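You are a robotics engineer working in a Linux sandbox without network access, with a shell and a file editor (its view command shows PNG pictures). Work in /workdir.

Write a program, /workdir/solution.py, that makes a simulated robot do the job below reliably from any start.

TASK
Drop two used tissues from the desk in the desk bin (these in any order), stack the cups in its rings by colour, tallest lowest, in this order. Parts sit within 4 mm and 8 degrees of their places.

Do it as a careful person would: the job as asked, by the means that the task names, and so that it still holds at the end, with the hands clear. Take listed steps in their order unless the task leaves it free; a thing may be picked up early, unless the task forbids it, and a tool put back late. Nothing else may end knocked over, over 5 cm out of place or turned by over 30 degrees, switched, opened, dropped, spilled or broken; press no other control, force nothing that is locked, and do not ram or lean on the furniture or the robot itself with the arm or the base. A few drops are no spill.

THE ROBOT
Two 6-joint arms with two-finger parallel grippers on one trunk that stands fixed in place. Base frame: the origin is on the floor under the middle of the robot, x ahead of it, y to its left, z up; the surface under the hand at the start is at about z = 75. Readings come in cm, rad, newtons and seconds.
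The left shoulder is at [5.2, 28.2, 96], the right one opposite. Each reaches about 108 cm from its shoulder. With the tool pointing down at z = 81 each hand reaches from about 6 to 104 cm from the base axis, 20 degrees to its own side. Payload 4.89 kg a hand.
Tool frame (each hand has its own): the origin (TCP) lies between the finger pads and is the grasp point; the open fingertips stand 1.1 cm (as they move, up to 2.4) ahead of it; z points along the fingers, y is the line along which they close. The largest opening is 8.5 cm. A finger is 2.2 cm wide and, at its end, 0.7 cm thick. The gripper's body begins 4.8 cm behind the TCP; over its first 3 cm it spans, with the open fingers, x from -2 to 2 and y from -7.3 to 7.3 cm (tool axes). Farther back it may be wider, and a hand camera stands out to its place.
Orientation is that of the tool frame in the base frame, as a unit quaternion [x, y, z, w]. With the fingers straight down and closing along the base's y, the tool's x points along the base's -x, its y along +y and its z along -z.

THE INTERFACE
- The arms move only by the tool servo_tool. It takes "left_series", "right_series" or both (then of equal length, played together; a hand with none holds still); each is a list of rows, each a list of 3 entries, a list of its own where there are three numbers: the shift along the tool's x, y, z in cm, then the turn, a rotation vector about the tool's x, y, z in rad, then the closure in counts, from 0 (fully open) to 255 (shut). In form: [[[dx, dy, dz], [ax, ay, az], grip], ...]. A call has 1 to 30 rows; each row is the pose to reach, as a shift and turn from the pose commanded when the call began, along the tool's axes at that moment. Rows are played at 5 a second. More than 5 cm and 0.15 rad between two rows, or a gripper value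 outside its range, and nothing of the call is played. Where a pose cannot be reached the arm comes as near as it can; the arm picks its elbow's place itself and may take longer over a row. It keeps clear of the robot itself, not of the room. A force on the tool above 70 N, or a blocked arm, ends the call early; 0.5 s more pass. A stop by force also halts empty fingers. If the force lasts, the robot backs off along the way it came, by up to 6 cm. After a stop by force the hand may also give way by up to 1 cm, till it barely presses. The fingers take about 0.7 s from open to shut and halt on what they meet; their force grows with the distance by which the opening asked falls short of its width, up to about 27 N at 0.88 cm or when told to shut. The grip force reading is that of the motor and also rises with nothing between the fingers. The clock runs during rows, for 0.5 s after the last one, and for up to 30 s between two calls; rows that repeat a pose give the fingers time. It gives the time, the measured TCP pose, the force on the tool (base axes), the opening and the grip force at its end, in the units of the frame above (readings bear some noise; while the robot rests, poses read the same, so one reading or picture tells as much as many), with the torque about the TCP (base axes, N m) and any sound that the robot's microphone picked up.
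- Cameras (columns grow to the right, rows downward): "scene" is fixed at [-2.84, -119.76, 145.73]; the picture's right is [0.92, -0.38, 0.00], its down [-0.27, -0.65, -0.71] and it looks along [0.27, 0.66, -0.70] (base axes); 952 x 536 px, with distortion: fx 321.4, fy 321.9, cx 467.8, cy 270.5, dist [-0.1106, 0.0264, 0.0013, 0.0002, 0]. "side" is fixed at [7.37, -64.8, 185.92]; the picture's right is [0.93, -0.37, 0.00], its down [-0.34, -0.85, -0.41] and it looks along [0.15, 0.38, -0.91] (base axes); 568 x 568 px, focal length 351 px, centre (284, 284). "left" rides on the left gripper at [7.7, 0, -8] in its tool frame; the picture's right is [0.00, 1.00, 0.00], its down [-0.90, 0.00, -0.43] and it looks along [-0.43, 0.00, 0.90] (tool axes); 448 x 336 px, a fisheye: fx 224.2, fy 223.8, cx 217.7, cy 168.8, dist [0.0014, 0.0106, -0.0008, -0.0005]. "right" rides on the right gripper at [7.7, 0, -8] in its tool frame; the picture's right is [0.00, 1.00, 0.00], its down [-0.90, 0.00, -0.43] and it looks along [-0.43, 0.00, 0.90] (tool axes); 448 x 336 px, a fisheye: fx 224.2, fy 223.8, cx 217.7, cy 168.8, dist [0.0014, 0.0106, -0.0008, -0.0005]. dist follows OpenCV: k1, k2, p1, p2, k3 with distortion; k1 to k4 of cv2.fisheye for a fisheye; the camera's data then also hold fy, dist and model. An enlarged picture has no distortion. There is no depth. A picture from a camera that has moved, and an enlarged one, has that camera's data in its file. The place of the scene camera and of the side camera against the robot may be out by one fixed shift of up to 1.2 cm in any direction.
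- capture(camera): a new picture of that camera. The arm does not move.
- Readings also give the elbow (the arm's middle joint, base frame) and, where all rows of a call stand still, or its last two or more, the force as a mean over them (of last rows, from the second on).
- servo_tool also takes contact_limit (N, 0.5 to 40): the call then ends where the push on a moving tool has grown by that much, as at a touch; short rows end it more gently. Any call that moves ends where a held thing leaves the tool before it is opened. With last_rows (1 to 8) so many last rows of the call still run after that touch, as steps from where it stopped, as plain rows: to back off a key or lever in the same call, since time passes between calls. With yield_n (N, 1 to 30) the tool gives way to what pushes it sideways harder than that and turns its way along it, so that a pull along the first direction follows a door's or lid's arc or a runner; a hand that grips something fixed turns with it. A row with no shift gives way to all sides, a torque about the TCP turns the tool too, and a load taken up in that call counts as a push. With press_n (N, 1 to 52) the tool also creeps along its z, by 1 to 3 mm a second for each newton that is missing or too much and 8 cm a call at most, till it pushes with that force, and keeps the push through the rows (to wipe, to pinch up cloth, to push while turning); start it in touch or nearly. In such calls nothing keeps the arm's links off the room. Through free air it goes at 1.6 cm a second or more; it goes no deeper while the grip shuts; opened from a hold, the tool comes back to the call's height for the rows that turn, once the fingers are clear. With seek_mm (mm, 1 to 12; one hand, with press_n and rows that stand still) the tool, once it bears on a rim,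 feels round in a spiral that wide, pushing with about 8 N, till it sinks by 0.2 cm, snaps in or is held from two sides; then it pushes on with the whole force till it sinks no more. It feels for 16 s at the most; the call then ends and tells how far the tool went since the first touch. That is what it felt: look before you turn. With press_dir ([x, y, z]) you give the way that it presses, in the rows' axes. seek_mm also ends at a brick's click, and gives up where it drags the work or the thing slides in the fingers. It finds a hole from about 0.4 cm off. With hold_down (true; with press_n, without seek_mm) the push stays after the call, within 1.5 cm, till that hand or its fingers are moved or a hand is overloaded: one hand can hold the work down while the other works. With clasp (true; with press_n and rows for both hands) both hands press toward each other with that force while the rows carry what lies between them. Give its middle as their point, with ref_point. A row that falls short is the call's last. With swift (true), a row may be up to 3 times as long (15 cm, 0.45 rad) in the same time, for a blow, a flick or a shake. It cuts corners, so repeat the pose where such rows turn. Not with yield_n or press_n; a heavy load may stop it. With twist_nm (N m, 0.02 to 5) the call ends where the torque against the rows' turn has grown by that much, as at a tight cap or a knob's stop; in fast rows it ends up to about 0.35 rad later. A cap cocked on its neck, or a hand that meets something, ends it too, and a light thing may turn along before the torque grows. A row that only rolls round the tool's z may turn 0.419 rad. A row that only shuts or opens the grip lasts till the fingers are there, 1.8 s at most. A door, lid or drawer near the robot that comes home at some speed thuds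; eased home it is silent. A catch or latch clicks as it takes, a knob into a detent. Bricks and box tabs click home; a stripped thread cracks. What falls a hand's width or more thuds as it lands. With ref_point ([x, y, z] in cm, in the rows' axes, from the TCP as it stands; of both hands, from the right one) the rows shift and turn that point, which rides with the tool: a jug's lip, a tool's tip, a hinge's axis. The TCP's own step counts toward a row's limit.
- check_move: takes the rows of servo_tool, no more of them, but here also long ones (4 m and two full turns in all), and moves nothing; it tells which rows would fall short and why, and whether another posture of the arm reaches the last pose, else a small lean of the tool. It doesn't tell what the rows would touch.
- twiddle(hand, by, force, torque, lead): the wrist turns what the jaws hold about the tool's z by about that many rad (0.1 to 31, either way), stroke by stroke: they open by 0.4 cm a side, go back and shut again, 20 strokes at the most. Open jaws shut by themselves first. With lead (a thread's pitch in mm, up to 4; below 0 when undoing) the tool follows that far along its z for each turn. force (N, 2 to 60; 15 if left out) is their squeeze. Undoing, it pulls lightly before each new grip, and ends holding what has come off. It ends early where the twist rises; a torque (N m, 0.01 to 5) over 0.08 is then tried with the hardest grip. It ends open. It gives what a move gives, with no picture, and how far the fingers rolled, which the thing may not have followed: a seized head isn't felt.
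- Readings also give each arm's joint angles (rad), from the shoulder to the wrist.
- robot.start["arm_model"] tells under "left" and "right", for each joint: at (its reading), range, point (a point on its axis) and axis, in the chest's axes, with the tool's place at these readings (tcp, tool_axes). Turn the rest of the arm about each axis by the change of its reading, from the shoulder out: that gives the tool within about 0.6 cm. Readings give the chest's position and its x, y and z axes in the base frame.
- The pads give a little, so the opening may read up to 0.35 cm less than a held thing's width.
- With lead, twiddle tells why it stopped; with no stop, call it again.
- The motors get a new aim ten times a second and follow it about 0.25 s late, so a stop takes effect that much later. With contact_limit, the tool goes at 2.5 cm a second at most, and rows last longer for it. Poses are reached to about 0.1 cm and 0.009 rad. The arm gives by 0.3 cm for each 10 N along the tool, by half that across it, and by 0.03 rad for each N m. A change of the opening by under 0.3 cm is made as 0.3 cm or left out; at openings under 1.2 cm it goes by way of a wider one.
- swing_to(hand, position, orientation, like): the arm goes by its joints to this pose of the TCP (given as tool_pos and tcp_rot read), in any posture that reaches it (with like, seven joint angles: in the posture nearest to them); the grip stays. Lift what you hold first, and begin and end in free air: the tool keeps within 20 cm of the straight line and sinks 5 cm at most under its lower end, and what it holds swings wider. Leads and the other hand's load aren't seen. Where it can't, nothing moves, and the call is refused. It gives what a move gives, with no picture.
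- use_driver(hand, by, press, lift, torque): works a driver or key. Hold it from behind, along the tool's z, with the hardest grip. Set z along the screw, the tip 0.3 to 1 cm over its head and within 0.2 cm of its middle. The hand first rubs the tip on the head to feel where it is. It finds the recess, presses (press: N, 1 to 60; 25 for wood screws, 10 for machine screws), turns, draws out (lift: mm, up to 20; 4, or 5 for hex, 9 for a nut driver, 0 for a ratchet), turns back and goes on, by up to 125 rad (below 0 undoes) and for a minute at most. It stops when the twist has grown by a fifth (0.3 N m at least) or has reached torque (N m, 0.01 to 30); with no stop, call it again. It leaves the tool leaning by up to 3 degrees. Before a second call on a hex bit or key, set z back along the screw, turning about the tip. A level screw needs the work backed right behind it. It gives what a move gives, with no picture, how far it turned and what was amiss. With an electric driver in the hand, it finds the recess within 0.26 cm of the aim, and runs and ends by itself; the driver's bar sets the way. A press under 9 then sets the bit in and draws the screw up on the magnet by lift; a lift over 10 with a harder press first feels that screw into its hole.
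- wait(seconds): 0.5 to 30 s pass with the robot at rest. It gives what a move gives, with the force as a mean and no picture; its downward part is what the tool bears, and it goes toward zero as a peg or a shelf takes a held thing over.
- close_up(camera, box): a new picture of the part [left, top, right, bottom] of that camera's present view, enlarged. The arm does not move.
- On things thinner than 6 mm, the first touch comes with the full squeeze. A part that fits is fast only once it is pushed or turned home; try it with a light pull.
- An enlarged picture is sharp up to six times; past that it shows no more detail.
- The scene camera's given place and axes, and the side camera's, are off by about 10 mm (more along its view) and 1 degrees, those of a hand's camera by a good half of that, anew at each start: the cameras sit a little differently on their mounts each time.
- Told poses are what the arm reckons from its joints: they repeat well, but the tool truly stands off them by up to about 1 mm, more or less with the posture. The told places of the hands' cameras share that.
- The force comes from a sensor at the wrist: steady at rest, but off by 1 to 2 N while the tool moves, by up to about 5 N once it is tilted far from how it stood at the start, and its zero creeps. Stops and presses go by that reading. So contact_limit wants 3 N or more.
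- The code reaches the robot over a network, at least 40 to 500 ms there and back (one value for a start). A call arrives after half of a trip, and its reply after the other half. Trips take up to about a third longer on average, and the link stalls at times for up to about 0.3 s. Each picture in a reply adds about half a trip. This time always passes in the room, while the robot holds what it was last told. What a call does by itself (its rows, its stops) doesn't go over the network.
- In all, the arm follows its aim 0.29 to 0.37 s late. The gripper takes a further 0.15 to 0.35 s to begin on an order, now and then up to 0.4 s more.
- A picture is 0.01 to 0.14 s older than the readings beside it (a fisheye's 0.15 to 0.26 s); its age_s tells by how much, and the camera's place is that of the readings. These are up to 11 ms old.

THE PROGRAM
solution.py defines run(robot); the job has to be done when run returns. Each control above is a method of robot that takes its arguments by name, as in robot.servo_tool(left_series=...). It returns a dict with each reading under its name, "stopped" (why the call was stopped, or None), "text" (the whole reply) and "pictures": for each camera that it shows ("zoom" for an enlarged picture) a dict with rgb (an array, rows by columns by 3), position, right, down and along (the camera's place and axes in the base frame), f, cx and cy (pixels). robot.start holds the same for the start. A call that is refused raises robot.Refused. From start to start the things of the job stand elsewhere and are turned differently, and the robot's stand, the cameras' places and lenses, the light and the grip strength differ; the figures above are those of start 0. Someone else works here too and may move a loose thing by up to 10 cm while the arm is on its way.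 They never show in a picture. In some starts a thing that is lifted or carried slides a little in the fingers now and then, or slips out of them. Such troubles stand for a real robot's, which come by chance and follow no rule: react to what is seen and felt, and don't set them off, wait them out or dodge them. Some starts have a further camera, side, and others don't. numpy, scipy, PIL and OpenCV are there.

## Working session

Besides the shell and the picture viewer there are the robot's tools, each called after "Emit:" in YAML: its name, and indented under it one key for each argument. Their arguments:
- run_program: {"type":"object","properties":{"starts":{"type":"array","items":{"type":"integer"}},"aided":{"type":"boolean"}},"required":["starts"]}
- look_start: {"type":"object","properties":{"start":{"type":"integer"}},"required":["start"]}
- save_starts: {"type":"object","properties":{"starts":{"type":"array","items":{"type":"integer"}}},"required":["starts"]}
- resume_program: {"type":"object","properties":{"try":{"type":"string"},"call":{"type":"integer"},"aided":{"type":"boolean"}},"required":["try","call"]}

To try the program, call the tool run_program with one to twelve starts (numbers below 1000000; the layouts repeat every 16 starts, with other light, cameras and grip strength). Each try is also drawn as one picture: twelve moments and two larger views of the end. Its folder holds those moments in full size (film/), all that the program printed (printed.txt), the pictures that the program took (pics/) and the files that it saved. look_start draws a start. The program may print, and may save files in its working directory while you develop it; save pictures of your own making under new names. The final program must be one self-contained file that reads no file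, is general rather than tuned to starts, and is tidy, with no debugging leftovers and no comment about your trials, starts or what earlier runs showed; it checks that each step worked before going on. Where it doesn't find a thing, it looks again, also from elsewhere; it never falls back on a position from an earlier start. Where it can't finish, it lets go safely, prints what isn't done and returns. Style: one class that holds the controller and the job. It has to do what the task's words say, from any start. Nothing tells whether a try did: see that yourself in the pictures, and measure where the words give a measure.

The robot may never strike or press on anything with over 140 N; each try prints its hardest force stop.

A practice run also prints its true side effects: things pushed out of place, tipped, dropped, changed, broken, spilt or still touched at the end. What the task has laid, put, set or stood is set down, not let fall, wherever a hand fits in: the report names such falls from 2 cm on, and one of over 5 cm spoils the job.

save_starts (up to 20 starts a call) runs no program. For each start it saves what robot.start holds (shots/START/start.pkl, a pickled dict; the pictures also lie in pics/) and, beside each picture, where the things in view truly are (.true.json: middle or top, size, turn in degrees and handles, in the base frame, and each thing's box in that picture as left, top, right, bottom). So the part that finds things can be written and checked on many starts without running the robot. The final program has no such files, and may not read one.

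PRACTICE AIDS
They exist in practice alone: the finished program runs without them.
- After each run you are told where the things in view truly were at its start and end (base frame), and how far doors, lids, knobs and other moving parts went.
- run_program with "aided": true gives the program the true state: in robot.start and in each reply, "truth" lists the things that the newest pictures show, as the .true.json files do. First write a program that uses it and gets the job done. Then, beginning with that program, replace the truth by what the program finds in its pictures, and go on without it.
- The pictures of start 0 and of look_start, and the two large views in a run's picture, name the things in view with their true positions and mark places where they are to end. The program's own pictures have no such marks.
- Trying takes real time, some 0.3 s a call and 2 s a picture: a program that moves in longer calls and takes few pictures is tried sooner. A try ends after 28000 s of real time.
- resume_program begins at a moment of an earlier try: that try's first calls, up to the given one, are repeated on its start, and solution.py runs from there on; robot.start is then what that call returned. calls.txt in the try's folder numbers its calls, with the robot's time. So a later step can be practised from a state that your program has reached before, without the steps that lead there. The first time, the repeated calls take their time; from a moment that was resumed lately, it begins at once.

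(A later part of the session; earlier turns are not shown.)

```bash
cd /workdir; wc -l dev/sol.py; sed -n 1,420p dev/sol.py
```

```text
1260 dev/sol.py
"""Tidy the desk: drop two tissues in the desk bin, then stack the cups in the bin's rings.

The left hand takes the tissues and the right hand the cups. Everything is found with the two hand
cameras. Lengths are in cm and angles in rad. A pose is [x, y, z, yaw, lean x, lean y]: the tool
points down, turned by yaw about the vertical and then leaned about its own x and y.
"""
import re
from contextlib import suppress
from itertools import product
from types import SimpleNamespace as Record

import cv2
import numpy as np
from scipy.ndimage import gaussian_filter1d, maximum_filter
from scipy.optimize import least_squares, minimize
from scipy.sparse.csgraph import dijkstra
from scipy.spatial.distance import cdist
from scipy.spatial.transform import Rotation

UP = np.array([0.0, 0.0, 1.0])
DESK, DESK_SIZE = 75.0, np.array([60.0, 120.0, 0.0])
TRAVEL = 100.0                      # an empty hand clears everything within the work area here
OVERVIEW = 116.0
TISSUE_VANTAGES, CUP_VANTAGE = ((38.0, 38.0), (42.0, 18.0), (52.0, 8.0), (52.0, 34.0)), (38.0, -26.0)
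WORK_DEPTH = 43.0                   # the work area reaches this far from the desk's front edge
PARKED = np.array([54.0, 29.0, 150.0, 0.0, 0.0, -0.8])      # the left hand, high over the right arm
CAMERA = np.array([7.7, 0.0, -8.0])
LEANS = (0.0, 0.3, -0.3, 0.55, -0.55)
SLANTS = np.linspace(-0.75, 0.75, 11)       # leans of the hand at a fallen cup
GENTLY = dict(step=0.5, contact_limit=4)
PUSH = 0.25                         # how far past its seat a cup is aimed, so that it beds in
QUARTERS = np.arange(4) * np.pi / 2
NUDGES = np.vstack([np.zeros(3), 0.6 * np.eye(3), -0.6 * np.eye(3)])
ARM_BASE = np.array([6.0, 42.0])    # of the left arm; the right one is its mirror image
WRIST_BACK, WRIST_LINK, FOREARM_OUT = 24.2, 10.0, 13.3
# What flanks the desk: how far beyond its side edge, and from how far behind its front edge on.
FLANKS = {'left': (3.5, -50.0), 'right': (-1.5, 27.0)}

BOX_HALF, BOX_TOP, PLATE_TOP = 10.0, DESK + 9.3, DESK + 0.8
RING_OUT = 15.4                     # from the middle of the box to the line of the two rings

# radius, foot: of the rim's bead and of the base; height: of the bead over the base; depth: of the
# grasp point under the bead; approach, squeeze, release: closures of the fingers, in counts.
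WHITE = dict(colour='white', radius=3.70, foot=2.65, depth=0.7, approach=0, squeeze=(28, 50), release=10)
BROWN = dict(colour='brown', radius=3.06, foot=2.3, depth=-0.1, approach=30, squeeze=(66, 85), release=50)
TALL = Record(name='tall cup', height=11.38, **WHITE)
SHORT = Record(name='short cup', height=9.48, **WHITE)
COFFEE = Record(name='coffee cup', height=5.88, **BROWN)
# side: along the line of the rings; step: by how much a nested cup's rim stands over the one below.
RINGS = (dict(colour='white', side=5.0, radius=3.45, top=DESK + 3.8, step=2.6, cups=(TALL, SHORT)),
         dict(colour='brown', side=-5.0, radius=3.10, top=DESK + 3.0, step=2.25, cups=(COFFEE,) * 3))

# Colours as log(red / green) and log(green / blue), less those of the desk's wood.
TISSUE_TINT = (-0.14, -0.18)
BOX_TINT = (-0.11, 0.03)
WHITE_TINT = (-0.17, -0.14)


class DeskTidier:
    """The controller of both arms, the vision and the job. A setback raises RuntimeError."""

    def __init__(self, robot):
        self.robot = robot
        self.left, self.right = (
            Record(name=name, side=side, pose=np.zeros(6), counts=0, mount=np.zeros(6), wood=None, edge=None)
            for name, side in (('left', 1), ('right', -1)))
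        self.note(robot.start)
        self.knocks = self.setbacks = 0
        self.front = None
        self.bin = None
        self.rings = [Record(centre=None, rims=[], twists=0, **ring) for ring in RINGS]
        self.cups = []
        self.held = None
        self.spare = None
        self.dropped = 0
        self.calibrated = self.measured = self.checked = False

    # ------------------------------------------------------------------ moving the arms

    @staticmethod
    def attitude(pose):
        """The tool's axes, as columns, at a pose."""
        return (Rotation.from_euler('z', pose[3]) * Rotation.from_quat([0, 1, 0, 0])
                * Rotation.from_rotvec([pose[4], pose[5], 0])).as_matrix()

    @staticmethod
    def turn(source, target):
        """The shortest rotation vector that takes one unit vector to another."""
        axis = np.cross(source, target)
        sine = np.linalg.norm(axis)
        return axis * np.arctan2(sine, np.dot(source, target)) / max(sine, 1e-9)

    def note(self, reply):
        """Take over a reply's readings. The yaw is kept unwrapped."""
        for arm in (self.left, self.right):
            if arm.name + '_tool_pos' not in reply:
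                continue
            arm.axes = Rotation.from_quat(reply[arm.name + '_tcp_rot']).as_matrix()
            lean = self.turn(UP, -arm.axes[2])
            plumb = arm.axes @ Rotation.from_rotvec(lean).as_matrix()
            yaw = np.arctan2(-plumb[0, 1], plumb[1, 1])
            yaw += 2 * np.pi * round((arm.pose[3] - yaw) / (2 * np.pi))
            arm.pose = np.r_[reply[arm.name + '_tool_pos'], yaw, -lean[:2]]
            arm.opening = reply[arm.name + '_opening']
            arm.squeeze = reply[arm.name + '_finger_force']

    def row(self, arm, pose):
        """A pose as a row of servo_tool."""
        shift = arm.axes.T @ (pose[:3] - arm.pose[:3])
        turn = Rotation.from_matrix(arm.axes.T @ self.attitude(pose)).as_rotvec()
        return [shift.tolist(), turn.tolist(), int(arm.counts)]

    @staticmethod
    def between(start, end, step, angle):
        """Poses from start (left out) to end, at most step and angle apart."""
        way = np.subtract(end, start)
        count = int(np.ceil(max(1, np.linalg.norm(way[:3]) / step, abs(way[3:]).sum() / angle)))
        return [start + way * k / count for k in range(1, count + 1)]

    @staticmethod
    def at_height(pose, z):
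        return np.r_[pose[:2], z, pose[3:]]

    def move(self, arm, *poses, step=3.0, **limits):
        """Go through the poses, clear of what flanks the desk. Tells whether the last one was reached."""
        line, path = [arm.pose], [arm.pose]
        for pose in poses:
            line += self.between(line[-1], pose, step, 0.12)
        for pose in line[1:]:
            path += self.between(path[-1], self.inboard(arm, pose), step + 0.3, 0.13)
        while len(path) > 1:
            start, part, path = path[0], path[1:23], path[22:]
            stopped = self.play(arm, part + part[-1:] * (1 if len(path) > 1 else 2), **limits)
            if stopped and ('blocked' in stopped or 'passed its limit' in stopped):
                self.knocks += 1
                self.play(arm, self.between(arm.pose, start, 2.0, 0.06)[:4])
                raise RuntimeError(f'the {arm.name} arm met something')
            if stopped:
                self.note(self.robot.wait(seconds=0.5))
            miss = part[-1] - arm.pose
            if np.linalg.norm(miss[:3]) > 0.5 or abs(miss[3:]).sum() > 0.03:
                return False
        return True

    def play(self, arm, poses, **limits):
        """One servo call. Gives the reason why it was stopped, or None."""
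        reply = self.robot.servo_tool(**{arm.name + '_series': [self.row(arm, p) for p in poses]}, **limits)
        arm.pose = poses[len(poses) // 2]
        self.note(reply)
        return reply['stopped']

    def grip(self, arm, counts, rows=2):
        """Set the fingers without moving the hand."""
        arm.counts = counts
        still = [[[0, 0, 0], [0, 0, 0], counts]] * rows
        self.note(self.robot.servo_tool(**{arm.name + '_series': still}))

    def rise(self, arm, z=TRAVEL):
        if arm.pose[2] < z - 0.5:
            self.move(arm, self.at_height(arm.pose, z))

    def travel(self, arm, pose):
        """Up, across and down to a pose. Tells whether it was reached."""
        self.rise(arm)
        above = self.at_height(pose, max(pose[2], TRAVEL))
        if not (self.move(arm, above) or self.move(arm, above)):
            return False
        return pose[2] >= TRAVEL or self.move(arm, pose, step=1.5)

    def reachable(self, arm, pose):
        """Whether the arm gets to a pose, coming from above."""
        path = self.between(arm.pose, self.at_height(pose, max(pose[2], TRAVEL)), 50.0, 1.0) + [pose]
        text = self.robot.check_move(**{arm.name + '_series': [self.row(arm, p) for p in path]})['text']
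        short = re.search(r'fall short: row ([\d, ]+)', text)
        return not short or max(map(int, re.findall(r'\d+', short[1]))) < len(path) - 1

    @staticmethod
    def yaws(arm, point, span=2.6):
        """The yaws that the wrist's range allows at a point."""
        way = point[:2] - ARM_BASE * (1, arm.side)
        return np.arctan2(way[1], way[0]) + 0.25 * arm.side + np.linspace(-span, span, 53)

    def overhead(self, point, z, yaw):
        """The pose at height z that puts the hand's camera straight over a point."""
        pose = np.r_[point[:2], z, yaw, 0, 0]
        pose[:2] -= (self.attitude(pose) @ CAMERA)[:2]
        return pose

    # ------------------------------------------------------------------ room for the hand

    def overreach(self, arm, pose):
        """How far the hand, or the forearm that rides outboard of it, is in what flanks the desk."""
        if arm.edge is None:
            return -np.inf
        axes = self.attitude(pose)
        wrist = pose[:3] - WRIST_BACK * axes[:, 2]
        way = wrist[:2] - ARM_BASE * (1, arm.side)
        pan = np.arctan2(way[1], way[0]) + arm.side * np.arcsin(min(FOREARM_OUT / np.linalg.norm(way), 1))
        outboard = arm.side * np.array([-np.sin(pan), np.cos(pan), 0])
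        link = arm.side * np.cross(outboard, axes[:, 2])
        forearm = wrist + WRIST_LINK * link / np.linalg.norm(link) + FOREARM_OUT * outboard
        hand = pose[:3] + np.array([CAMERA, (0, 5, -5), (0, -5, -5), (0, 3, 0), (0, -3, 0)]) @ axes.T
        balls = [(forearm, 6.0), (wrist, 6.0)] + [(point, 2.6) for point in hand]
        beyond, behind = FLANKS[arm.name]
        return max(min(arm.side * (point[1] - arm.edge) - beyond, point[0] - self.front - behind) + radius
                   for point, radius in balls)

    def inboard(self, arm, pose):
        """A pose, shifted sideways till it is clear of what flanks the desk."""
        pose = pose.copy()
        while self.overreach(arm, pose) > 0:
            pose[1] -= 0.25 * arm.side
        return pose

    @staticmethod
    def outline(opening):
        """Points that fill the hand and the wrist, in the tool frame."""
        tip = np.interp(opening, [0, 3, 5.4, 7, 8.5], [2.4, 2.35, 2.05, 1.65, 1.1])
        pad = opening / 2
        blocks = [((-1.1, 1.1), (pad, pad + 1.35), (tip - 4.3, tip)),
                  ((-1.4, 1.4), (pad, pad + 3.15), (-7.0, tip - 4.3)),
                  ((-2.0, 2.0), (0, pad + 1.0), (-7.0, tip - 5.5)),
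                  ((-1.4, 1.4), (0, 6.9), (-9.0, -7.0)),
                  ((-5.5, 9.9), (0, 1.7), (-12.0, -8.3)),
                  ((-3.8, 3.8), (0, 3.8), (-22.0, -10.0))]
        points = []
        for block, pitch in zip(blocks, (0.8, 0.8, 1.2, 1.2, 1.2, 2.5)):
            axes = [np.linspace(a, b, int((b - a) / pitch) + 2) for a, b in block]
            points.append(np.stack(np.meshgrid(*axes), -1).reshape(-1, 3))
        points = np.vstack(points)
        return np.vstack([points, points * [1, -1, 1]])

    def posts(self, skip=None):
        """What stands on the desk, but for skip, as upright cylinders: rows of x, y, radius, top."""
        edge = np.linspace(-BOX_HALF, BOX_HALF, 33)
        wall = [point for t in edge for s in (-BOX_HALF, BOX_HALF) for point in ((s, t), (t, s))]
        posts = [[*xy, 0.2, BOX_TOP + 0.3] for xy in self.on_bin(wall)]
        for ring in self.rings:
            if ring.rims and ring is not skip:
                posts.append([*ring.centre, ring.cups[0].radius + 0.1, ring.rims[-1][2] + 0.15])
            else:
                posts.append([*ring.centre, ring.radius, ring.top])
        for cup in self.cups:
            if cup is not skip:
                top = cup.centre[2] + 0.15 + cup.kind.radius * np.hypot(*cup.axis[:2])
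                posts += [[*(cup.centre - cup.axis * t)[:2], cup.kind.radius + 0.1, top]
                          for t in np.linspace(0, cup.kind.height - cup.kind.foot, 3)]
        return np.array(posts)

    @staticmethod
    def beside(points, posts):
        """The level gap between each point and each post."""
        return cdist(points[:, :2], posts[:, :2]) - posts[:, 2]

    def clearance(self, pose, outline, posts):
        """The least gap between the hand at a pose and the posts or the desk."""
        points = pose[:3] + outline @ self.attitude(pose).T
        points = points[points[:, 2] < max(posts[:, 3].max(), pose[2]) + 3]
        gaps = np.maximum(self.beside(points, posts), points[:, 2:] - posts[:, 3])
        return gaps.min() if points[:, 2].min() > DESK + 0.2 else -1.0

    def headroom(self, pose, outline, posts):
        """The height at which an outline in the tool frame passes safely over the posts and the desk."""
        points = self.at_height(pose, 0)[:3] + outline @ self.attitude(pose).T
        ground = np.where(self.beside(points, posts) < 1.3, posts[:, 3], DESK + 0.5).max(1)
        return (ground + 1.8 - points[:, 2]).max()

    def route(self, start, goal, posts):
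        """Poses 1.25 cm apart from start to goal, over the bare desk where there is a way round things."""
        nodes = self.grid((self.front + 23, self.right.edge + 55), (17.5, 45), 2.5, DESK).reshape(-1, 3)
        nodes = np.vstack([start[:3], goal[:3], nodes])[:, :2]
        risk = np.interp(self.beside(nodes, posts).min(1), (2.5, 7.5), (9, 1))
        risk += [10 * self.over_box(node) + np.interp(self.inset(node), (3, 8), (10, 0)) for node in nodes]
        spans = cdist(nodes, nodes) + 1e-3
        graph = np.where(spans < 6, spans, 30 * spans) * (risk[:, None] + risk)
        onward, chain = dijkstra(graph, indices=1, return_predecessors=True)[1], [0]
        while chain[-1] != 1:
            chain.append(onward[chain[-1]])
        along = np.r_[0, np.cumsum(spans[chain[:-1], chain[1:]])]
        count = 2 + int(max(along[-1] / 1.25, abs(goal - start)[3:].sum() / 0.06))
        poses = np.linspace(start, goal, count)
        for k in (0, 1):
            poses[:, k] = np.interp(np.linspace(0, along[-1], count), along, nodes[chain, k])
        return poses

    def choose(self, arm, poses, openings, skip=None, wanted=1.5):
        """The roomiest pose within reach, with little turning and leaning; None if there is none."""
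        outline = np.vstack([self.outline(opening) for opening in openings])
        posts = self.posts(skip)
        poses = np.reshape([pose for pose in poses if self.overreach(arm, pose) < -0.7], (-1, 6))
        gaps = np.array([self.clearance(pose, outline, posts) for pose in poses])
        worth = (np.minimum(gaps, wanted) - 0.1 * abs(poses[:, 3]) - 2.5 * abs(poses[:, 5])
                 - 0.1 * abs(poses[:, 3] - arm.pose[3]))
        for k in np.argsort(-worth):
            wrist = poses[k, :3] - WRIST_BACK * self.attitude(poses[k])[:, 2]
            if (gaps[k] > 0.15 and (abs(poses[k, 5]) < 0.4 or wrist[0] < self.front + WORK_DEPTH + 2)
                    and self.reachable(arm, poses[k])):
                return poses[k]
        return None

    # ------------------------------------------------------------------ camera geometry

    def look(self, arm):
        """A picture of the arm's camera, with its tints and the camera's data."""
        picture = self.robot.capture(camera=arm.name)['pictures'][arm.name]
        return self.make_view(arm, picture)

    def make_view(self, arm, picture):
        rgb = np.asarray(picture['rgb'], np.float32)
        u, _, vt = np.linalg.svd(np.array([picture[k] for k in ('right', 'down', 'along')]).T)
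        log = np.log(cv2.GaussianBlur(rgb, (0, 0), 0.8) + 4)
        view = Record(arm=arm, rgb=rgb, place=np.array(picture['position'], float), axes=u @ vt,
                      focal=np.array([picture['f'], picture['fy']]), lens=picture['dist'],
                      middle=np.array([picture['cx'], picture['cy']]),
                      tint=np.dstack([-np.diff(log, axis=2), log[..., 1]]))
        if arm.wood is None:
            arm.wood = self.wood_tint(view)
        view.tint[..., :2] -= arm.wood
        return view

    @staticmethod
    def camera(view, mount=None):
        """The camera's place and axes, corrected for how it sits on its mount."""
        mount = view.arm.mount if mount is None else mount
        return view.place + view.axes @ mount[:3], view.axes @ Rotation.from_rotvec(mount[3:]).as_matrix()

    def project(self, view, points):
        """The pixels at which points in the room show."""
        place, axes = self.camera(view)
        local = (points - place) @ axes
        radial = np.hypot(local[..., 0], local[..., 1]) + 1e-9
        angle = np.arctan2(radial, local[..., 2])
        scale = angle * np.polyval([*view.lens[::-1], 1], angle ** 2) / radial
        return (view.middle + view.focal * local[..., :2] * scale[..., None]).astype(np.float32)

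    def sample(self, view, image, points):
        """An image's values where a grid of points in the room shows; NaN outside the picture."""
        return cv2.remap(image, self.project(view, points), None, cv2.INTER_CUBIC, borderValue=(np.nan,) * 4)

    @staticmethod
    def grid(centre, half, pitch, z, yaw=0.0):
        """A level grid of points about a centre, turned by yaw."""
        u, v = np.meshgrid(*(np.arange(-h, h + pitch / 2, pitch) for h in np.broadcast_to(half, 2)),
                           indexing='ij')
        cos, sin = np.cos(yaw), np.sin(yaw)
        return np.dstack([centre[0] + u * cos - v * sin, centre[1] + u * sin + v * cos, z + 0 * u])

    def at_level(self, view, point, z):
        """Where the camera's ray through a point meets the height z."""
        place = self.camera(view)[0]
        return place + (point - place) * (z - place[2]) / (point[2] - place[2])

    # ------------------------------------------------------------------ the desk and the bin

    def wood_tint(self, view):
        """The colour of the desk: the reddest of the colours that cover much of the view."""
        tints = self.sample(view, view.tint, self.grid(view.arm.pose, (20, 45), 1.0, DESK))
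        tints = tints[tints[..., 2] > 3.4][:, :2]
        edges = np.arange(-0.2, 0.6, 0.01)
        counts = cv2.GaussianBlur(np.histogram2d(*tints.T, bins=edges)[0], (0, 0), 2)
        peaks = (counts == cv2.dilate(counts, np.ones((7, 7)))) & (counts > 0.2 * counts.max())
        mode = edges[np.argwhere(peaks)[-1]] + 0.005
        return np.median(tints[np.linalg.norm(tints - mode, axis=1) < 0.04], axis=0)

    @staticmethod
    def is_wood(tint):
        return (abs(tint[..., 0]) < 0.055) & (abs(tint[..., 1]) < 0.09) & (tint[..., 2] > 3.3)

    @staticmethod
    def is_tissue(tint):
        return (np.linalg.norm(tint[..., :2] - TISSUE_TINT, axis=-1) < 0.075) & (tint[..., 2] > 3.9)

    @staticmethod
    def is_cup(tint, kind):
        if kind.colour == 'brown':
            return (tint[..., 0] > 0.1) & (tint[..., 2] > 2.7)
        return (abs(tint[..., :2] - WHITE_TINT) < (0.1, 0.12)).all(axis=-1) & (tint[..., 2] > 3.7)

    @staticmethod
    def is_box(tint):
        return (abs(tint[..., :2] - BOX_TINT) < (0.06, 0.12)).all(axis=-1)

    @staticmethod
    def is_plate(tint):
        return (tint[..., 0] < -0.25) & (tint[..., 1] > -0.2)

    def map_desk(self, view):
        """Find the desk's front edge, and its edge on the side of the view's arm, where the wood ends."""
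        arm = view.arm
        points = self.grid(arm.pose, (30, 45), 0.5, DESK)[:, ::arm.side]
        wood = self.is_wood(self.sample(view, view.tint, points))
        starts = (wood[2:] & ~wood[:-2])[:55, 40:120].mean(1)
        row = starts.argmax() + 1
        ends = (wood[:, :-2] & ~wood[:, 2:])[row + 2:row + 62, 105:].mean(0)
        if starts.max() < 0.3 or ends.max() < 0.3:
            raise RuntimeError("the desk's edges are not to be seen")
        self.front, arm.edge = points[row, 0, 0], points[0, 106 + ends.argmax(), 1]

    def overview(self, arm, vantage):
        """A view of the desk from high over a place."""
        self.travel(arm, np.r_[vantage, OVERVIEW, 0, 0, 0])
        view = self.look(arm)
        if arm.edge is None:
            self.map_desk(view)
        return view

    def inset(self, point, depth=WORK_DEPTH):
        """How far a point lies inside the part of the desk that reaches that deep from its front edge."""
        sides = [arm.side * (arm.edge - point[1]) for arm in (self.left, self.right) if arm.edge is not None]
        return min(point[0] - self.front, self.front + depth - point[0], *sides)

    def on_bin(self, points):
        """Points of the bin's frame (middle of the box, x toward the rings) in the base frame."""
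        cos, sin = np.cos(self.bin.yaw), np.sin(self.bin.yaw)
        return self.bin.centre + np.asarray(points) @ [[cos, sin], [-sin, cos]]

    def find_box(self, view, around, half):
        """The square top of the bin's box: its middle and its yaw up to quarter turns, or None."""
        image = np.dstack([view.tint * np.float32([3, 2, 1]), self.is_box(view.tint).astype(np.float32)])
        pitch, best = 0.4, Record(score=0.3, centre=None)
```

```bash
cd /workdir; sed -n 420,850p dev/sol.py
```

```text
        pitch, best = 0.4, Record(score=0.3, centre=None)
        reach = round(BOX_HALF / pitch)
        for yaw in np.radians(np.arange(0, 90, 2)):
            points = self.grid(around, half + BOX_HALF, pitch, BOX_TOP, yaw)
            flat = self.sample(view, image, points)
            slopes = [np.nan_to_num(np.linalg.norm(np.gradient(flat[..., :3], axis=k), axis=2) / 0.08)
                      .clip(0, 1) for k in (0, 1)]
            sides = [np.roll(cv2.blur(slopes[k] - slopes[1 - k], size), shift, k)
                     for k, size in enumerate(((43, 3), (3, 43))) for shift in (reach, -reach)]
            filled = cv2.blur(np.nan_to_num(flat[..., 3]), (47, 47))
            score = (np.mean(sides, 0) + np.min(sides, 0)) / 2 * np.minimum(filled / 0.25, 1)
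            peak = np.unravel_index(score.argmax(), score.shape)
            if score[peak] > best.score:
                best = Record(score=score[peak], centre=points[peak][:2], yaw=yaw)
        return None if best.centre is None else best

    def find_bin(self, arm, vantages):
        """Find the box, then look from above it for the side with the green plate and the rings."""
        for vantage in vantages:
            box = self.find_box(self.overview(arm, vantage), vantage, 42.0)
            if box is None:
                continue
            self.travel(arm, self.overhead(box.centre, OVERVIEW, 0.0))
            view = self.look(arm)
            box = self.find_box(view, box.centre, 12.0)
            if box is None:
                continue
            yaws = box.yaw + QUARTERS
            strips = [self.grid(box.centre + 16.5 * np.array([np.cos(yaw), np.sin(yaw)]), (3, 9.5), 0.4,
                                PLATE_TOP, yaw) for yaw in yaws]
            green = [self.is_plate(self.sample(view, view.tint, strip)).mean() for strip in strips]
            if max(green) > 0.12 or self.bin:
                likely = green if max(green) > 0.12 else np.cos(yaws - self.bin.yaw)
                self.place_bin(box.centre, yaws[np.argmax(likely)])
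                return
        raise RuntimeError('the desk bin is not to be seen')

    def place_bin(self, centre, yaw):
        self.bin = Record(centre=centre, yaw=yaw)
        for ring in self.rings:
            ring.centre = self.on_bin([RING_OUT, ring.side])

    # ------------------------------------------------------------------ rims and rings

    def find_circles(self, view, image, around, half, z, radii):
        """Thin bright level circles in an image, as (middle at height z, radius), clearest first."""
        pitch = 0.16
        points = self.grid(around, np.add(half, 5.0), pitch, z)
        flat = cv2.GaussianBlur(np.log(self.sample(view, image, points).clip(0) + 20), (0, 0), 1.0)
        xx, yy, xy = (np.nan_to_num(cv2.Sobel(flat, -1, *order)) for order in ((2, 0), (0, 2), (1, 1)))
        ridge = ((np.hypot((xx - yy) / 2, xy) - (xx + yy) / 2) / 0.08).clip(0, 1)
        across = np.arctan2(-xy, (yy - xx) / 2)
        u, v = np.meshgrid(*[np.arange(-32, 33) * pitch] * 2)
        scores = []
        for radius in radii:
            band = np.exp(-0.5 * ((np.hypot(u, v) - radius) / 0.13) ** 2)
            scores.append(sum(cv2.filter2D(ridge * wave(across), -1,
                                           band * wave(2 * np.arctan2(v, u)) / band.sum())
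                              for wave in (np.cos, np.sin)))
        scores = np.array(scores) * (abs(points[..., :2] - around[:2]) <= half).all(axis=2)
        peaks = (scores == maximum_filter(scores, (7, 15, 15))) & (scores > 0.35)
        return [(points[i, j], radii[k]) for k, i, j in np.argwhere(peaks)[np.argsort(-scores[peaks])[:16]]]

    def spokes(self, axis, count):
        """Unit vectors all round an axis."""
        angles = np.arange(count) * 2 * np.pi / count
        level = np.stack([np.cos(angles), np.sin(angles), 0 * angles], 1)
        return Rotation.from_rotvec(self.turn(UP, axis)).apply(level)

    def trace(self, view, image, centre, axis, radius, window, outer):
        """Points of a bright bead near a circle: along its middle, or along its outer edge."""
        pitch, flank = 0.04, 12 if outer else 8
        radii = radius + np.arange(-window - flank * pitch, window + flank * pitch, pitch)
        spokes = self.spokes(axis, 216)
        values = self.sample(view, image, centre + spokes[:, None] * radii[:, None])
        values = gaussian_filter1d(values.reshape(72, 3, -1).mean(1), 1.0)
        seen = np.isfinite(values).all(1)
        values, spokes = values[seen], spokes[1::3][seen]
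        crest = values[:, flank:-flank]
        height = (crest - np.maximum(values[:, :-2 * flank], values[:, 2 * flank:])) / (crest + 10)
        offset = np.arange(len(radii)) - flank - height.argmax(1)[:, None]
        slope, lines, edges = np.gradient(values, axis=1), np.arange(len(values)), []
        for sign in (-1,) if outer else (1, -1):
            near = (sign * offset <= 0) & (abs(offset) <= flank)
            k = np.where(near, sign * slope, -np.inf).argmax(1).clip(1, len(radii) - 2)
            a, b, c = (sign * slope[lines, k + j] for j in (-1, 0, 1))
            edges.append(radii[k] + pitch * (0.5 * (a - c) / np.minimum(a - 2 * b + c, -1e-9)).clip(-1, 1))
        return (centre + spokes * np.mean(edges, 0)[:, None])[height.max(1) > 0.04]

    def fit_circle(self, view, centre, axis, radius, give=None, outer=False):
        """Fit a rim of known radius from a guess; support is the share of it that was seen.

        With give, the rim may be tilted, and is bent in by that much along the line of the fingers.
        """
        tilts, dent = give is not None, give or 0.0
        image = view.rgb[..., 0].copy() if outer else view.rgb[..., 1:].mean(2)
        place = self.camera(view)[0]
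        for window in (0.55, 0.3, 0.25):
            rays = self.trace(view, image, centre, axis, radius - 0.2 * outer - dent / 2, window, outer) - place
            if len(rays) < 25:
                return None
            sideways = self.spokes(axis, 4)[:2]

            def unpack(x):
                normal = axis + x[3:] @ sideways if tilts else axis
                return centre + x[:3], normal / np.linalg.norm(normal)

            def misses(x):
                middle, normal = unpack(x)
                hits = place - middle + rays * ((middle - place) @ normal / (rays @ normal))[:, None]
                return np.linalg.norm(hits, axis=1) - radius + dent * (hits @ view.arm.axes[:, 1] / radius) ** 2

            fit = least_squares(misses, np.zeros(5 if tilts else 3), loss='cauchy', f_scale=window / 6,
                                max_nfev=20)
            centre, axis = unpack(fit.x)
        return Record(centre=centre, axis=axis, support=np.sum(abs(fit.fun) < 0.09) / 72)

    def best_rim(self, view, guesses, radius, give):
        """The best supported of the tilted rims that lie near guesses of (centre, axis), or None."""
        best = Record(support=0.45, centre=None)
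        for centre, axis in guesses:
            rim = self.fit_circle(view, centre, axis, radius, give)
            if (rim and rim.support > best.support + 0.03 and np.linalg.norm(rim.centre - centre) < 1.5
                    and rim.axis @ axis > 0.95):
                best = rim
                if best.support > 0.9:
                    break
        return None if best.centre is None else best

    def wall_tint(self, view, rim, radius):
        """The colour just inside a rim."""
        points = rim.centre + self.spokes(rim.axis, 36)[:, None] * radius * np.array([[0.7], [0.8]])
        return np.median(np.nan_to_num(self.sample(view, view.tint, points)).reshape(-1, 3), axis=0)

    def find_rims(self, view, kind, around, half, low, high):
        """The rims of standing cups of one colour between two heights."""
        place, z = self.camera(view)[0], (low + high) / 2
        small, large = (kind.radius * (place[2] - z) / (place[2] - end) for end in (low, high))
        rims = []
        for middle, radius in self.find_circles(view, view.rgb[..., 1:].mean(2), around, half, z,
                                                np.arange(small, min(large, 4.7) + 0.06, 0.12)):
            guess = place + (middle - place) * kind.radius / radius
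            rim = self.fit_circle(view, guess, UP, kind.radius)
            if rim is None or rim.support < 0.6 or not low < rim.centre[2] < high:
                continue
            redness = self.wall_tint(view, rim, kind.radius)[0]
            fresh = all(np.linalg.norm((rim.centre - other.centre)[:2]) > 3 for other in rims)
            if fresh and (redness > 0.08 if kind.colour == 'brown' else -0.25 < redness < 0.03):
                rims.append(rim)
        return rims

    def find_standing(self, view, around, half, slack=1.0):
        """The cups that stand on the desk; slack is how far out their rims' heights may seem."""
        cups = []
        for kinds in ((TALL, SHORT), (COFFEE,)):
            low, high = DESK + kinds[-1].height - slack, DESK + kinds[0].height + slack
            for cup in self.find_rims(view, kinds[0], around, half, low, high):
                cup.kind = min(kinds, key=lambda kind: abs(cup.centre[2] - DESK - kind.height))
                cup.fallen = False
                cups.append(cup)
        return cups

    def calibrate(self):
        """Work out how the right camera sits on its mount, from cups seen in several postures."""
        arm = self.right
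        cups = self.scan_cups(self.overview(arm, CUP_VANTAGE), 2.5)
        if len(cups) < 3:
            raise RuntimeError('too few cups are to be seen')
        middle = np.mean([cup.centre[:2] for cup in cups], axis=0)
        views = []
        for dx, dy, z, yaw in ((0, -12, 114, 0), (0, -4, 102, 1.2), (3, 0, 98, 0), (0, 4, 102, -1.2),
                               (0, 18, 114, 0)):
            self.travel(arm, np.r_[middle + (dx, dy), z, yaw, 0, 0])
            views.append(self.look(arm))
        for slack in (2.5, 1.2):
            self.adjust_mount(views, [self.find_standing(view, middle, 25.0, slack) for view in views])
        self.calibrated = True

    def adjust_mount(self, views, sightings):
        """Fit the mount and the cups' places to the directions in which the cups were seen."""
        marks, seen = [], []
        for view, cups in zip(views, sightings):
            place, axes = self.camera(view)
            for cup in cups:
                same = [k for k, mark in enumerate(marks) if mark.kind.colour == cup.kind.colour
                        and np.linalg.norm((mark.centre - cup.centre)[:2]) < 4]
                seen.append((view, same[0] if same else len(marks), (cup.centre - place) @ axes))
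                marks += [] if same else [cup]
        if len(seen) - len(marks) < 8:
            raise RuntimeError('the cups were not seen from enough places')
        brown = [mark.kind is COFFEE for mark in marks]

        def misses(x):
            centres, errors = x[6:].reshape(-1, 3), [x[:3] / 0.7, x[3:6] / 0.012]
            for view, k, local in seen:
                place, axes = self.camera(view, x[:6])
                miss = (centres[k] - place) @ axes - local
                ray = local / np.linalg.norm(local)
                errors.append((miss - 0.9 * (miss @ ray) * ray) / 0.06)
            return np.concatenate(errors + [(centres[brown, 2] - DESK - COFFEE.height) / 0.03])

        x = np.r_[self.right.mount, np.ravel([mark.centre for mark in marks])]
        for loss in ('soft_l1', 'cauchy'):
            fit = least_squares(misses, x, loss=loss, f_scale=2.0, x_scale='jac', max_nfev=60)
            x = fit.x
        if np.median(abs(fit.fun)) > 1.5:
            raise RuntimeError('the views of the cups disagree')
        self.right.mount = x[:6]

    def vantages(self, first):
        """Places from which to look over the desk, the nearest to the first one first."""
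        others = [np.array([x, y], float) for x in (38, 54) for y in (-44, -24, -2, 22)]
        return [np.array(first, float)] + sorted(others, key=lambda p: np.linalg.norm(p - first))

    def scan_cups(self, view, slack=1.0):
        """The cups in an overview that stand on the desk outside the rings."""
        cups = self.find_standing(view, view.arm.pose[:2] + (5, 0), (30.0, 36.0), slack)
        return [cup for cup in cups if self.inset(cup.centre, WORK_DEPTH + 8) > -3 and not self.ring_at(cup.centre)]

    def ring_at(self, point):
        return next((ring for ring in self.rings if ring.centre is not None
                     and np.linalg.norm(point[:2] - ring.centre) < 3), None)

    def seat(self, ring, level):
        """The height of the rim of a ring's cup of that level (0: the lowest) on a level desk."""
        return PLATE_TOP + ring.cups[0].height + level * ring.step

    def read_ring(self, view, ring):
        """From a view from above a ring, tell where it is, and note the rim of the top cup in it."""
        rims = self.find_rims(view, ring.cups[0], ring.centre, 2.5, self.seat(ring, 0) - 1.0,
                              self.seat(ring, len(ring.rims)) + 3.5)
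        if rims:
            top = max((rim.centre for rim in rims), key=lambda centre: centre[2])
            ring.rims = [rim for rim in ring.rims[:len(ring.cups) - 1] if rim[2] < top[2] - 1.2] + [top]
            return top[:2]
        for middle, _ in self.find_circles(view, view.rgb[..., 0].copy(), ring.centre, 2.5, ring.top,
                                           ring.radius - np.array([0.4, 0.3, 0.2, 0.1])):
            edge = self.fit_circle(view, middle, UP, ring.radius, outer=True)
            if edge and edge.support > 0.5 and abs(edge.centre[2] - ring.top) < 1.8:
                ring.rims = []
                return self.at_level(view, edge.centre, ring.top)[:2]
        raise RuntimeError(f'the {ring.colour} ring is not to be seen')

    def place_for(self, ring, level):
        """Where the rim of a ring's cup of that level belongs."""
        return ring.rims[level - 1] + ring.step * UP if level else np.r_[ring.centre, self.seat(ring, 0)]

    def sits_well(self, ring, slack):
        """Whether a ring's top cup is in line with what holds it, and at most slack too high."""
        if not ring.rims:
            return True
        miss = ring.rims[-1] - self.place_for(ring, len(ring.rims) - 1)
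        return np.linalg.norm(miss[:2]) < 0.45 and miss[2] < (slack if ring.rims[1:] else 0.9)

    def inspect(self, ring, yaw=0.0):
        """Take the empty hand's camera over a ring and read it."""
        self.travel(self.right, self.overhead(ring.centre, TRAVEL, yaw))
        return self.read_ring(self.look(self.right), ring)

    def measure_bin(self):
        """Find the bin and read its rings, which give its exact place unless it is where it was."""
        known = self.bin
        self.find_bin(self.right, self.vantages(known.centre if known else (42, 5)))
        if self.measured and (np.linalg.norm(self.bin.centre - known.centre) < 0.9
                              and np.cos(self.bin.yaw - known.yaw) > np.cos(0.05)):
            self.place_bin(known.centre, known.yaw)
            for ring in self.rings:
                with suppress(RuntimeError):
                    self.inspect(ring)
            return
        self.measured = False
        white, brown = (self.inspect(ring) for ring in self.rings)
        line = white - brown
        if abs(np.linalg.norm(line) - (self.rings[0].side - self.rings[1].side)) > 0.6:
            raise RuntimeError('the two rings were not seen at their distance')
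        yaw = np.arctan2(-line[0], line[1])
        self.place_bin((white + brown) / 2 - RING_OUT * np.array([np.cos(yaw), np.sin(yaw)]), yaw)
        for ring in self.rings:
            ring.rims = [np.r_[ring.rims[-1][:2], rim[2]] for rim in ring.rims]
        self.measured = True

    # ------------------------------------------------------------------ cups that have fallen over

    def silhouette(self, view, cup, margin=0.0):
        """The mask of a cup in a view, grown by a margin."""
        kind, spokes = cup.kind, self.spokes(cup.axis, 20)
        points = np.vstack([cup.centre + margin * cup.axis + spokes * (kind.radius + margin),
                            cup.centre - (kind.height + margin) * cup.axis + spokes * (kind.foot + margin)])
        hull = cv2.convexHull(np.round(self.project(view, points) * 16).astype(np.int32))
        return cv2.fillConvexPoly(np.zeros(view.rgb.shape[:2], np.uint8), hull, 1, cv2.LINE_8, 4)

    def stray_colour(self, view, kind):
        """Where a view has the colour of a kind of cup; faint off the desk and on known cups and rings."""
        image = cv2.morphologyEx(self.is_cup(view.tint, kind).astype(np.float32), cv2.MORPH_CLOSE,
                                 np.ones((5, 5)))
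        corners = np.r_[self.front, self.right.edge, DESK] + DESK_SIZE * np.array([(0, 0, 0), (1, 0, 0),
                                                                                   (1, 1, 0), (0, 1, 0)])
        border = np.vstack([np.linspace(a, b, 30) for a, b in zip(corners, np.roll(corners, 1, 0))])
        image *= cv2.fillPoly(np.full_like(image, 0.4), [self.project(view, border).astype(np.int32)], 1.0)
        stacks = [Record(centre=np.r_[ring.centre, top], axis=UP,
                         kind=Record(radius=ring.radius, foot=ring.radius, height=top - PLATE_TOP))
                  for ring in self.rings for top in [ring.rims[-1][2] if ring.rims else ring.top]]
        for cup in self.cups + stacks:
            image[self.silhouette(view, cup, 0.3) > 0] *= 0.4
        return image

    def fit_fallen(self, sights, kind, middle, headings, tilt=None):
        """Fit a cup's outline to (view, colour image) pairs: lying on the desk, or from a tilt, in any pose."""
        flat = np.arctan2(kind.height, kind.radius + 0.1 - kind.foot)

        def unpack(x):
            heading, slant, lift = x[2] / 5, *((flat, 0) if tilt is None else (x[3] / 5, abs(x[4])))
            sin, cos = abs(np.sin(slant)), np.cos(slant)
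            heading += np.pi * (slant < 0)
            axis = np.array([sin * np.cos(heading), sin * np.sin(heading), cos])
            z = max(kind.foot * sin + kind.height / 2 * cos, (kind.radius + 0.1) * sin - kind.height / 2 * cos)
            return Record(kind=kind, axis=axis, centre=np.r_[x[:2], DESK + z + lift] + axis * kind.height / 2,
                          middle=x[:2], heading=heading, fallen=True)

        def cost(x):
            cup, contrast = unpack(x), 0.0
            for view, image in sights:
                inner, outer = (self.silhouette(view, cup, margin) for margin in (0.05, 1.0))
                contrast += cv2.mean(image, inner)[0] - cv2.mean(image, outer - inner)[0]
            return 0.01 * abs(x[4:]).sum() - contrast / len(sights)

        fits = []
        for heading in headings:
            x = np.r_[middle, 5 * heading, [] if tilt is None else [5 * tilt, 0]]
            for size in (1.5, 0.5):
                simplex = x + np.vstack([0 * x, size * np.eye(len(x))])
                x = minimize(cost, x, method='Nelder-Mead',
                             options=dict(initial_simplex=simplex, xatol=size / 10, fatol=0.01)).x
            fits.append(Record(support=-cost(x), **vars(unpack(x))))
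        return max(fits, key=lambda fit: fit.support)

    def spot_fallen(self, view, kind):
        """What looks like a fallen cup of a kind in an overview, the likeliest first."""
        image = self.stray_colour(view, kind)
        points = self.grid(view.arm.pose, (30, 34), 0.5, DESK + 3)
        flat = np.nan_to_num(self.sample(view, image, points))
        blob = cv2.GaussianBlur(flat, (0, 0), 3.5) - cv2.GaussianBlur(flat, (0, 0), 10)
        peaks = (blob == cv2.dilate(blob, np.ones((15, 15)))) & (blob > 0.22)
        spots = [point for point in points[peaks][np.argsort(-blob[peaks])]
                 if self.inset(point, WORK_DEPTH + 8) > -2
                 and (kind is COFFEE or not self.over_box(self.at_level(view, point, BOX_TOP), -1.0))]
        cups = [self.fit_fallen([(view, image)], kind, spot[:2], QUARTERS) for spot in spots[:4]]
        return sorted((cup for cup in cups if cup.support > 0.45), key=lambda cup: -cup.support)

    def examine(self, cup):
        """Look at what may be a fallen cup from two places close above it, and note it if it is one."""
        views = []
        for shift in ((-6.0, 12.0), (0.0, 0.0)):
            over = np.maximum(cup.middle + shift, (26.0, -np.inf))
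            self.travel(self.right, self.overhead(over, TRAVEL + 2, 0.0))
            views.append(self.look(self.right))
            self.note_standing(views[-1])
        if cup.kind in self.missing():
            self.cups += filter(None, [self.measure_fallen(views, cup)])

    def measure_fallen(self, views, cup):
        """From close views: a cup in any pose whose rim shows, else one that lies on the desk, else None."""
        sights = [(view, self.stray_colour(view, cup.kind)) for view in views]
        lying, *leaning = (self.fit_fallen(sights, cup.kind, cup.middle, cup.heading + QUARTERS, tilt)
                           for tilt in (None, 0.3, 0.9))
        for fit, view in product(leaning, views):
            rim = fit.support > max(lying.support - 0.05, 0.3) and self.tilted_rim(view, fit)
            if rim and rim.support > 0.6:
                fit.centre, fit.axis, fit.heading = rim.centre, rim.axis, np.arctan2(rim.axis[1], rim.axis[0])
                return fit
        return lying if lying.support > 0.6 else None

    def tilted_rim(self, view, cup):
        return self.best_rim(view, [(cup.centre + off, cup.axis) for off in NUDGES], cup.kind.radius, 0.0)

    def bare_spot(self, view):
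        """The roomiest patch of bare desk that the right hand reaches with ease, or None."""
        points = self.grid((max(self.front + 25, 49), self.right.edge + 33), (10, 22), 0.5, DESK)
        wood = self.is_wood(self.sample(view, view.tint, points)).astype(np.uint8)
        points = points[cv2.erode(cv2.medianBlur(wood, 3), np.ones((13, 13))) > 0][::5]
        room = [min(gap, self.inset(point) + 2, 4 - self.overreach(self.right, np.r_[point, 0, 0, 0]))
                for point, gap in zip(points, self.beside(points, self.posts()).min(1))]
        return points[np.argmax(room), :2] if room else None

    # ------------------------------------------------------------------ the tissues

    def find_tissues(self, view):
        """The middles of the pale, creased patches in the work area outside the box, the widest first."""
        pitch = 0.25
        points = self.grid(view.arm.pose, (32, 45), pitch, DESK + 1.5)
        tint = np.nan_to_num(self.sample(view, view.tint, points))
        mask = cv2.morphologyEx(self.is_tissue(tint).astype(np.uint8), cv2.MORPH_CLOSE, np.ones((3, 3)))
        room = cv2.distanceTransform(np.pad(mask, 1), cv2.DIST_L2, 5)[1:-1, 1:-1] * pitch
        inner = (room > 0.7) + 1e-6
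        fine, coarse = (cv2.GaussianBlur(tint[..., 2] * inner, (0, 0), sigma)
                        / cv2.GaussianBlur(inner, (0, 0), sigma) for sigma in (1, 4))
        tissues = []
        while room.max() > 2.6:
            peak = np.unravel_index(room.argmax(), room.shape)
            point, radius = points[peak], room[peak]
            distance = np.linalg.norm(points - point, axis=2)
            room[distance < radius + 4.5] = 0
            if (np.median(abs(fine - coarse)[distance < radius - 0.7]) > 0.022 and self.inset(point) > 1
                    and not self.over_box(self.at_level(view, point, BOX_TOP))):
                tissues.append(point[:2])
        return tissues

    def over_box(self, point, margin=0.0):
        way = point[:2] - self.bin.centre
        cos, sin = np.cos(self.bin.yaw), np.sin(self.bin.yaw)
        return max(abs(way @ (cos, sin)), abs(way @ (-sin, cos))) < BOX_HALF + margin

    def holds_tissue(self):
        """Whether tissue hangs round the left fingertips."""
        arm, view = self.left, self.look(self.left)
        patch = self.grid((1.5, 0), (1.0, 1.0), 0.2, 3.0) @ arm.axes.T + arm.pose[:3]
        return self.is_tissue(self.sample(view, view.tint, patch)).mean() > 0.5

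    def pinch_pose(self, spot):
        """The lowest pose with room to pinch at a spot: on the desk, on a ring or on the box's wall."""
        for ground in (DESK, RINGS[0]['top'], BOX_TOP + 0.3):
            poses = [np.r_[spot, ground + 2.6 + 0.7 * abs(lean), yaw, 0, lean]
                     for lean in LEANS[:3] for yaw in self.yaws(self.left, spot)]
            pose = self.choose(self.left, poses, (8.5, 4.0), wanted=3.0)
            if pose is not None:
                return pose
        raise RuntimeError('there is no room to take a tissue')

    def pick_tissue(self, spot):
        """Pinch up the tissue near a spot, following it if it is moved meanwhile."""
        arm = self.left
```

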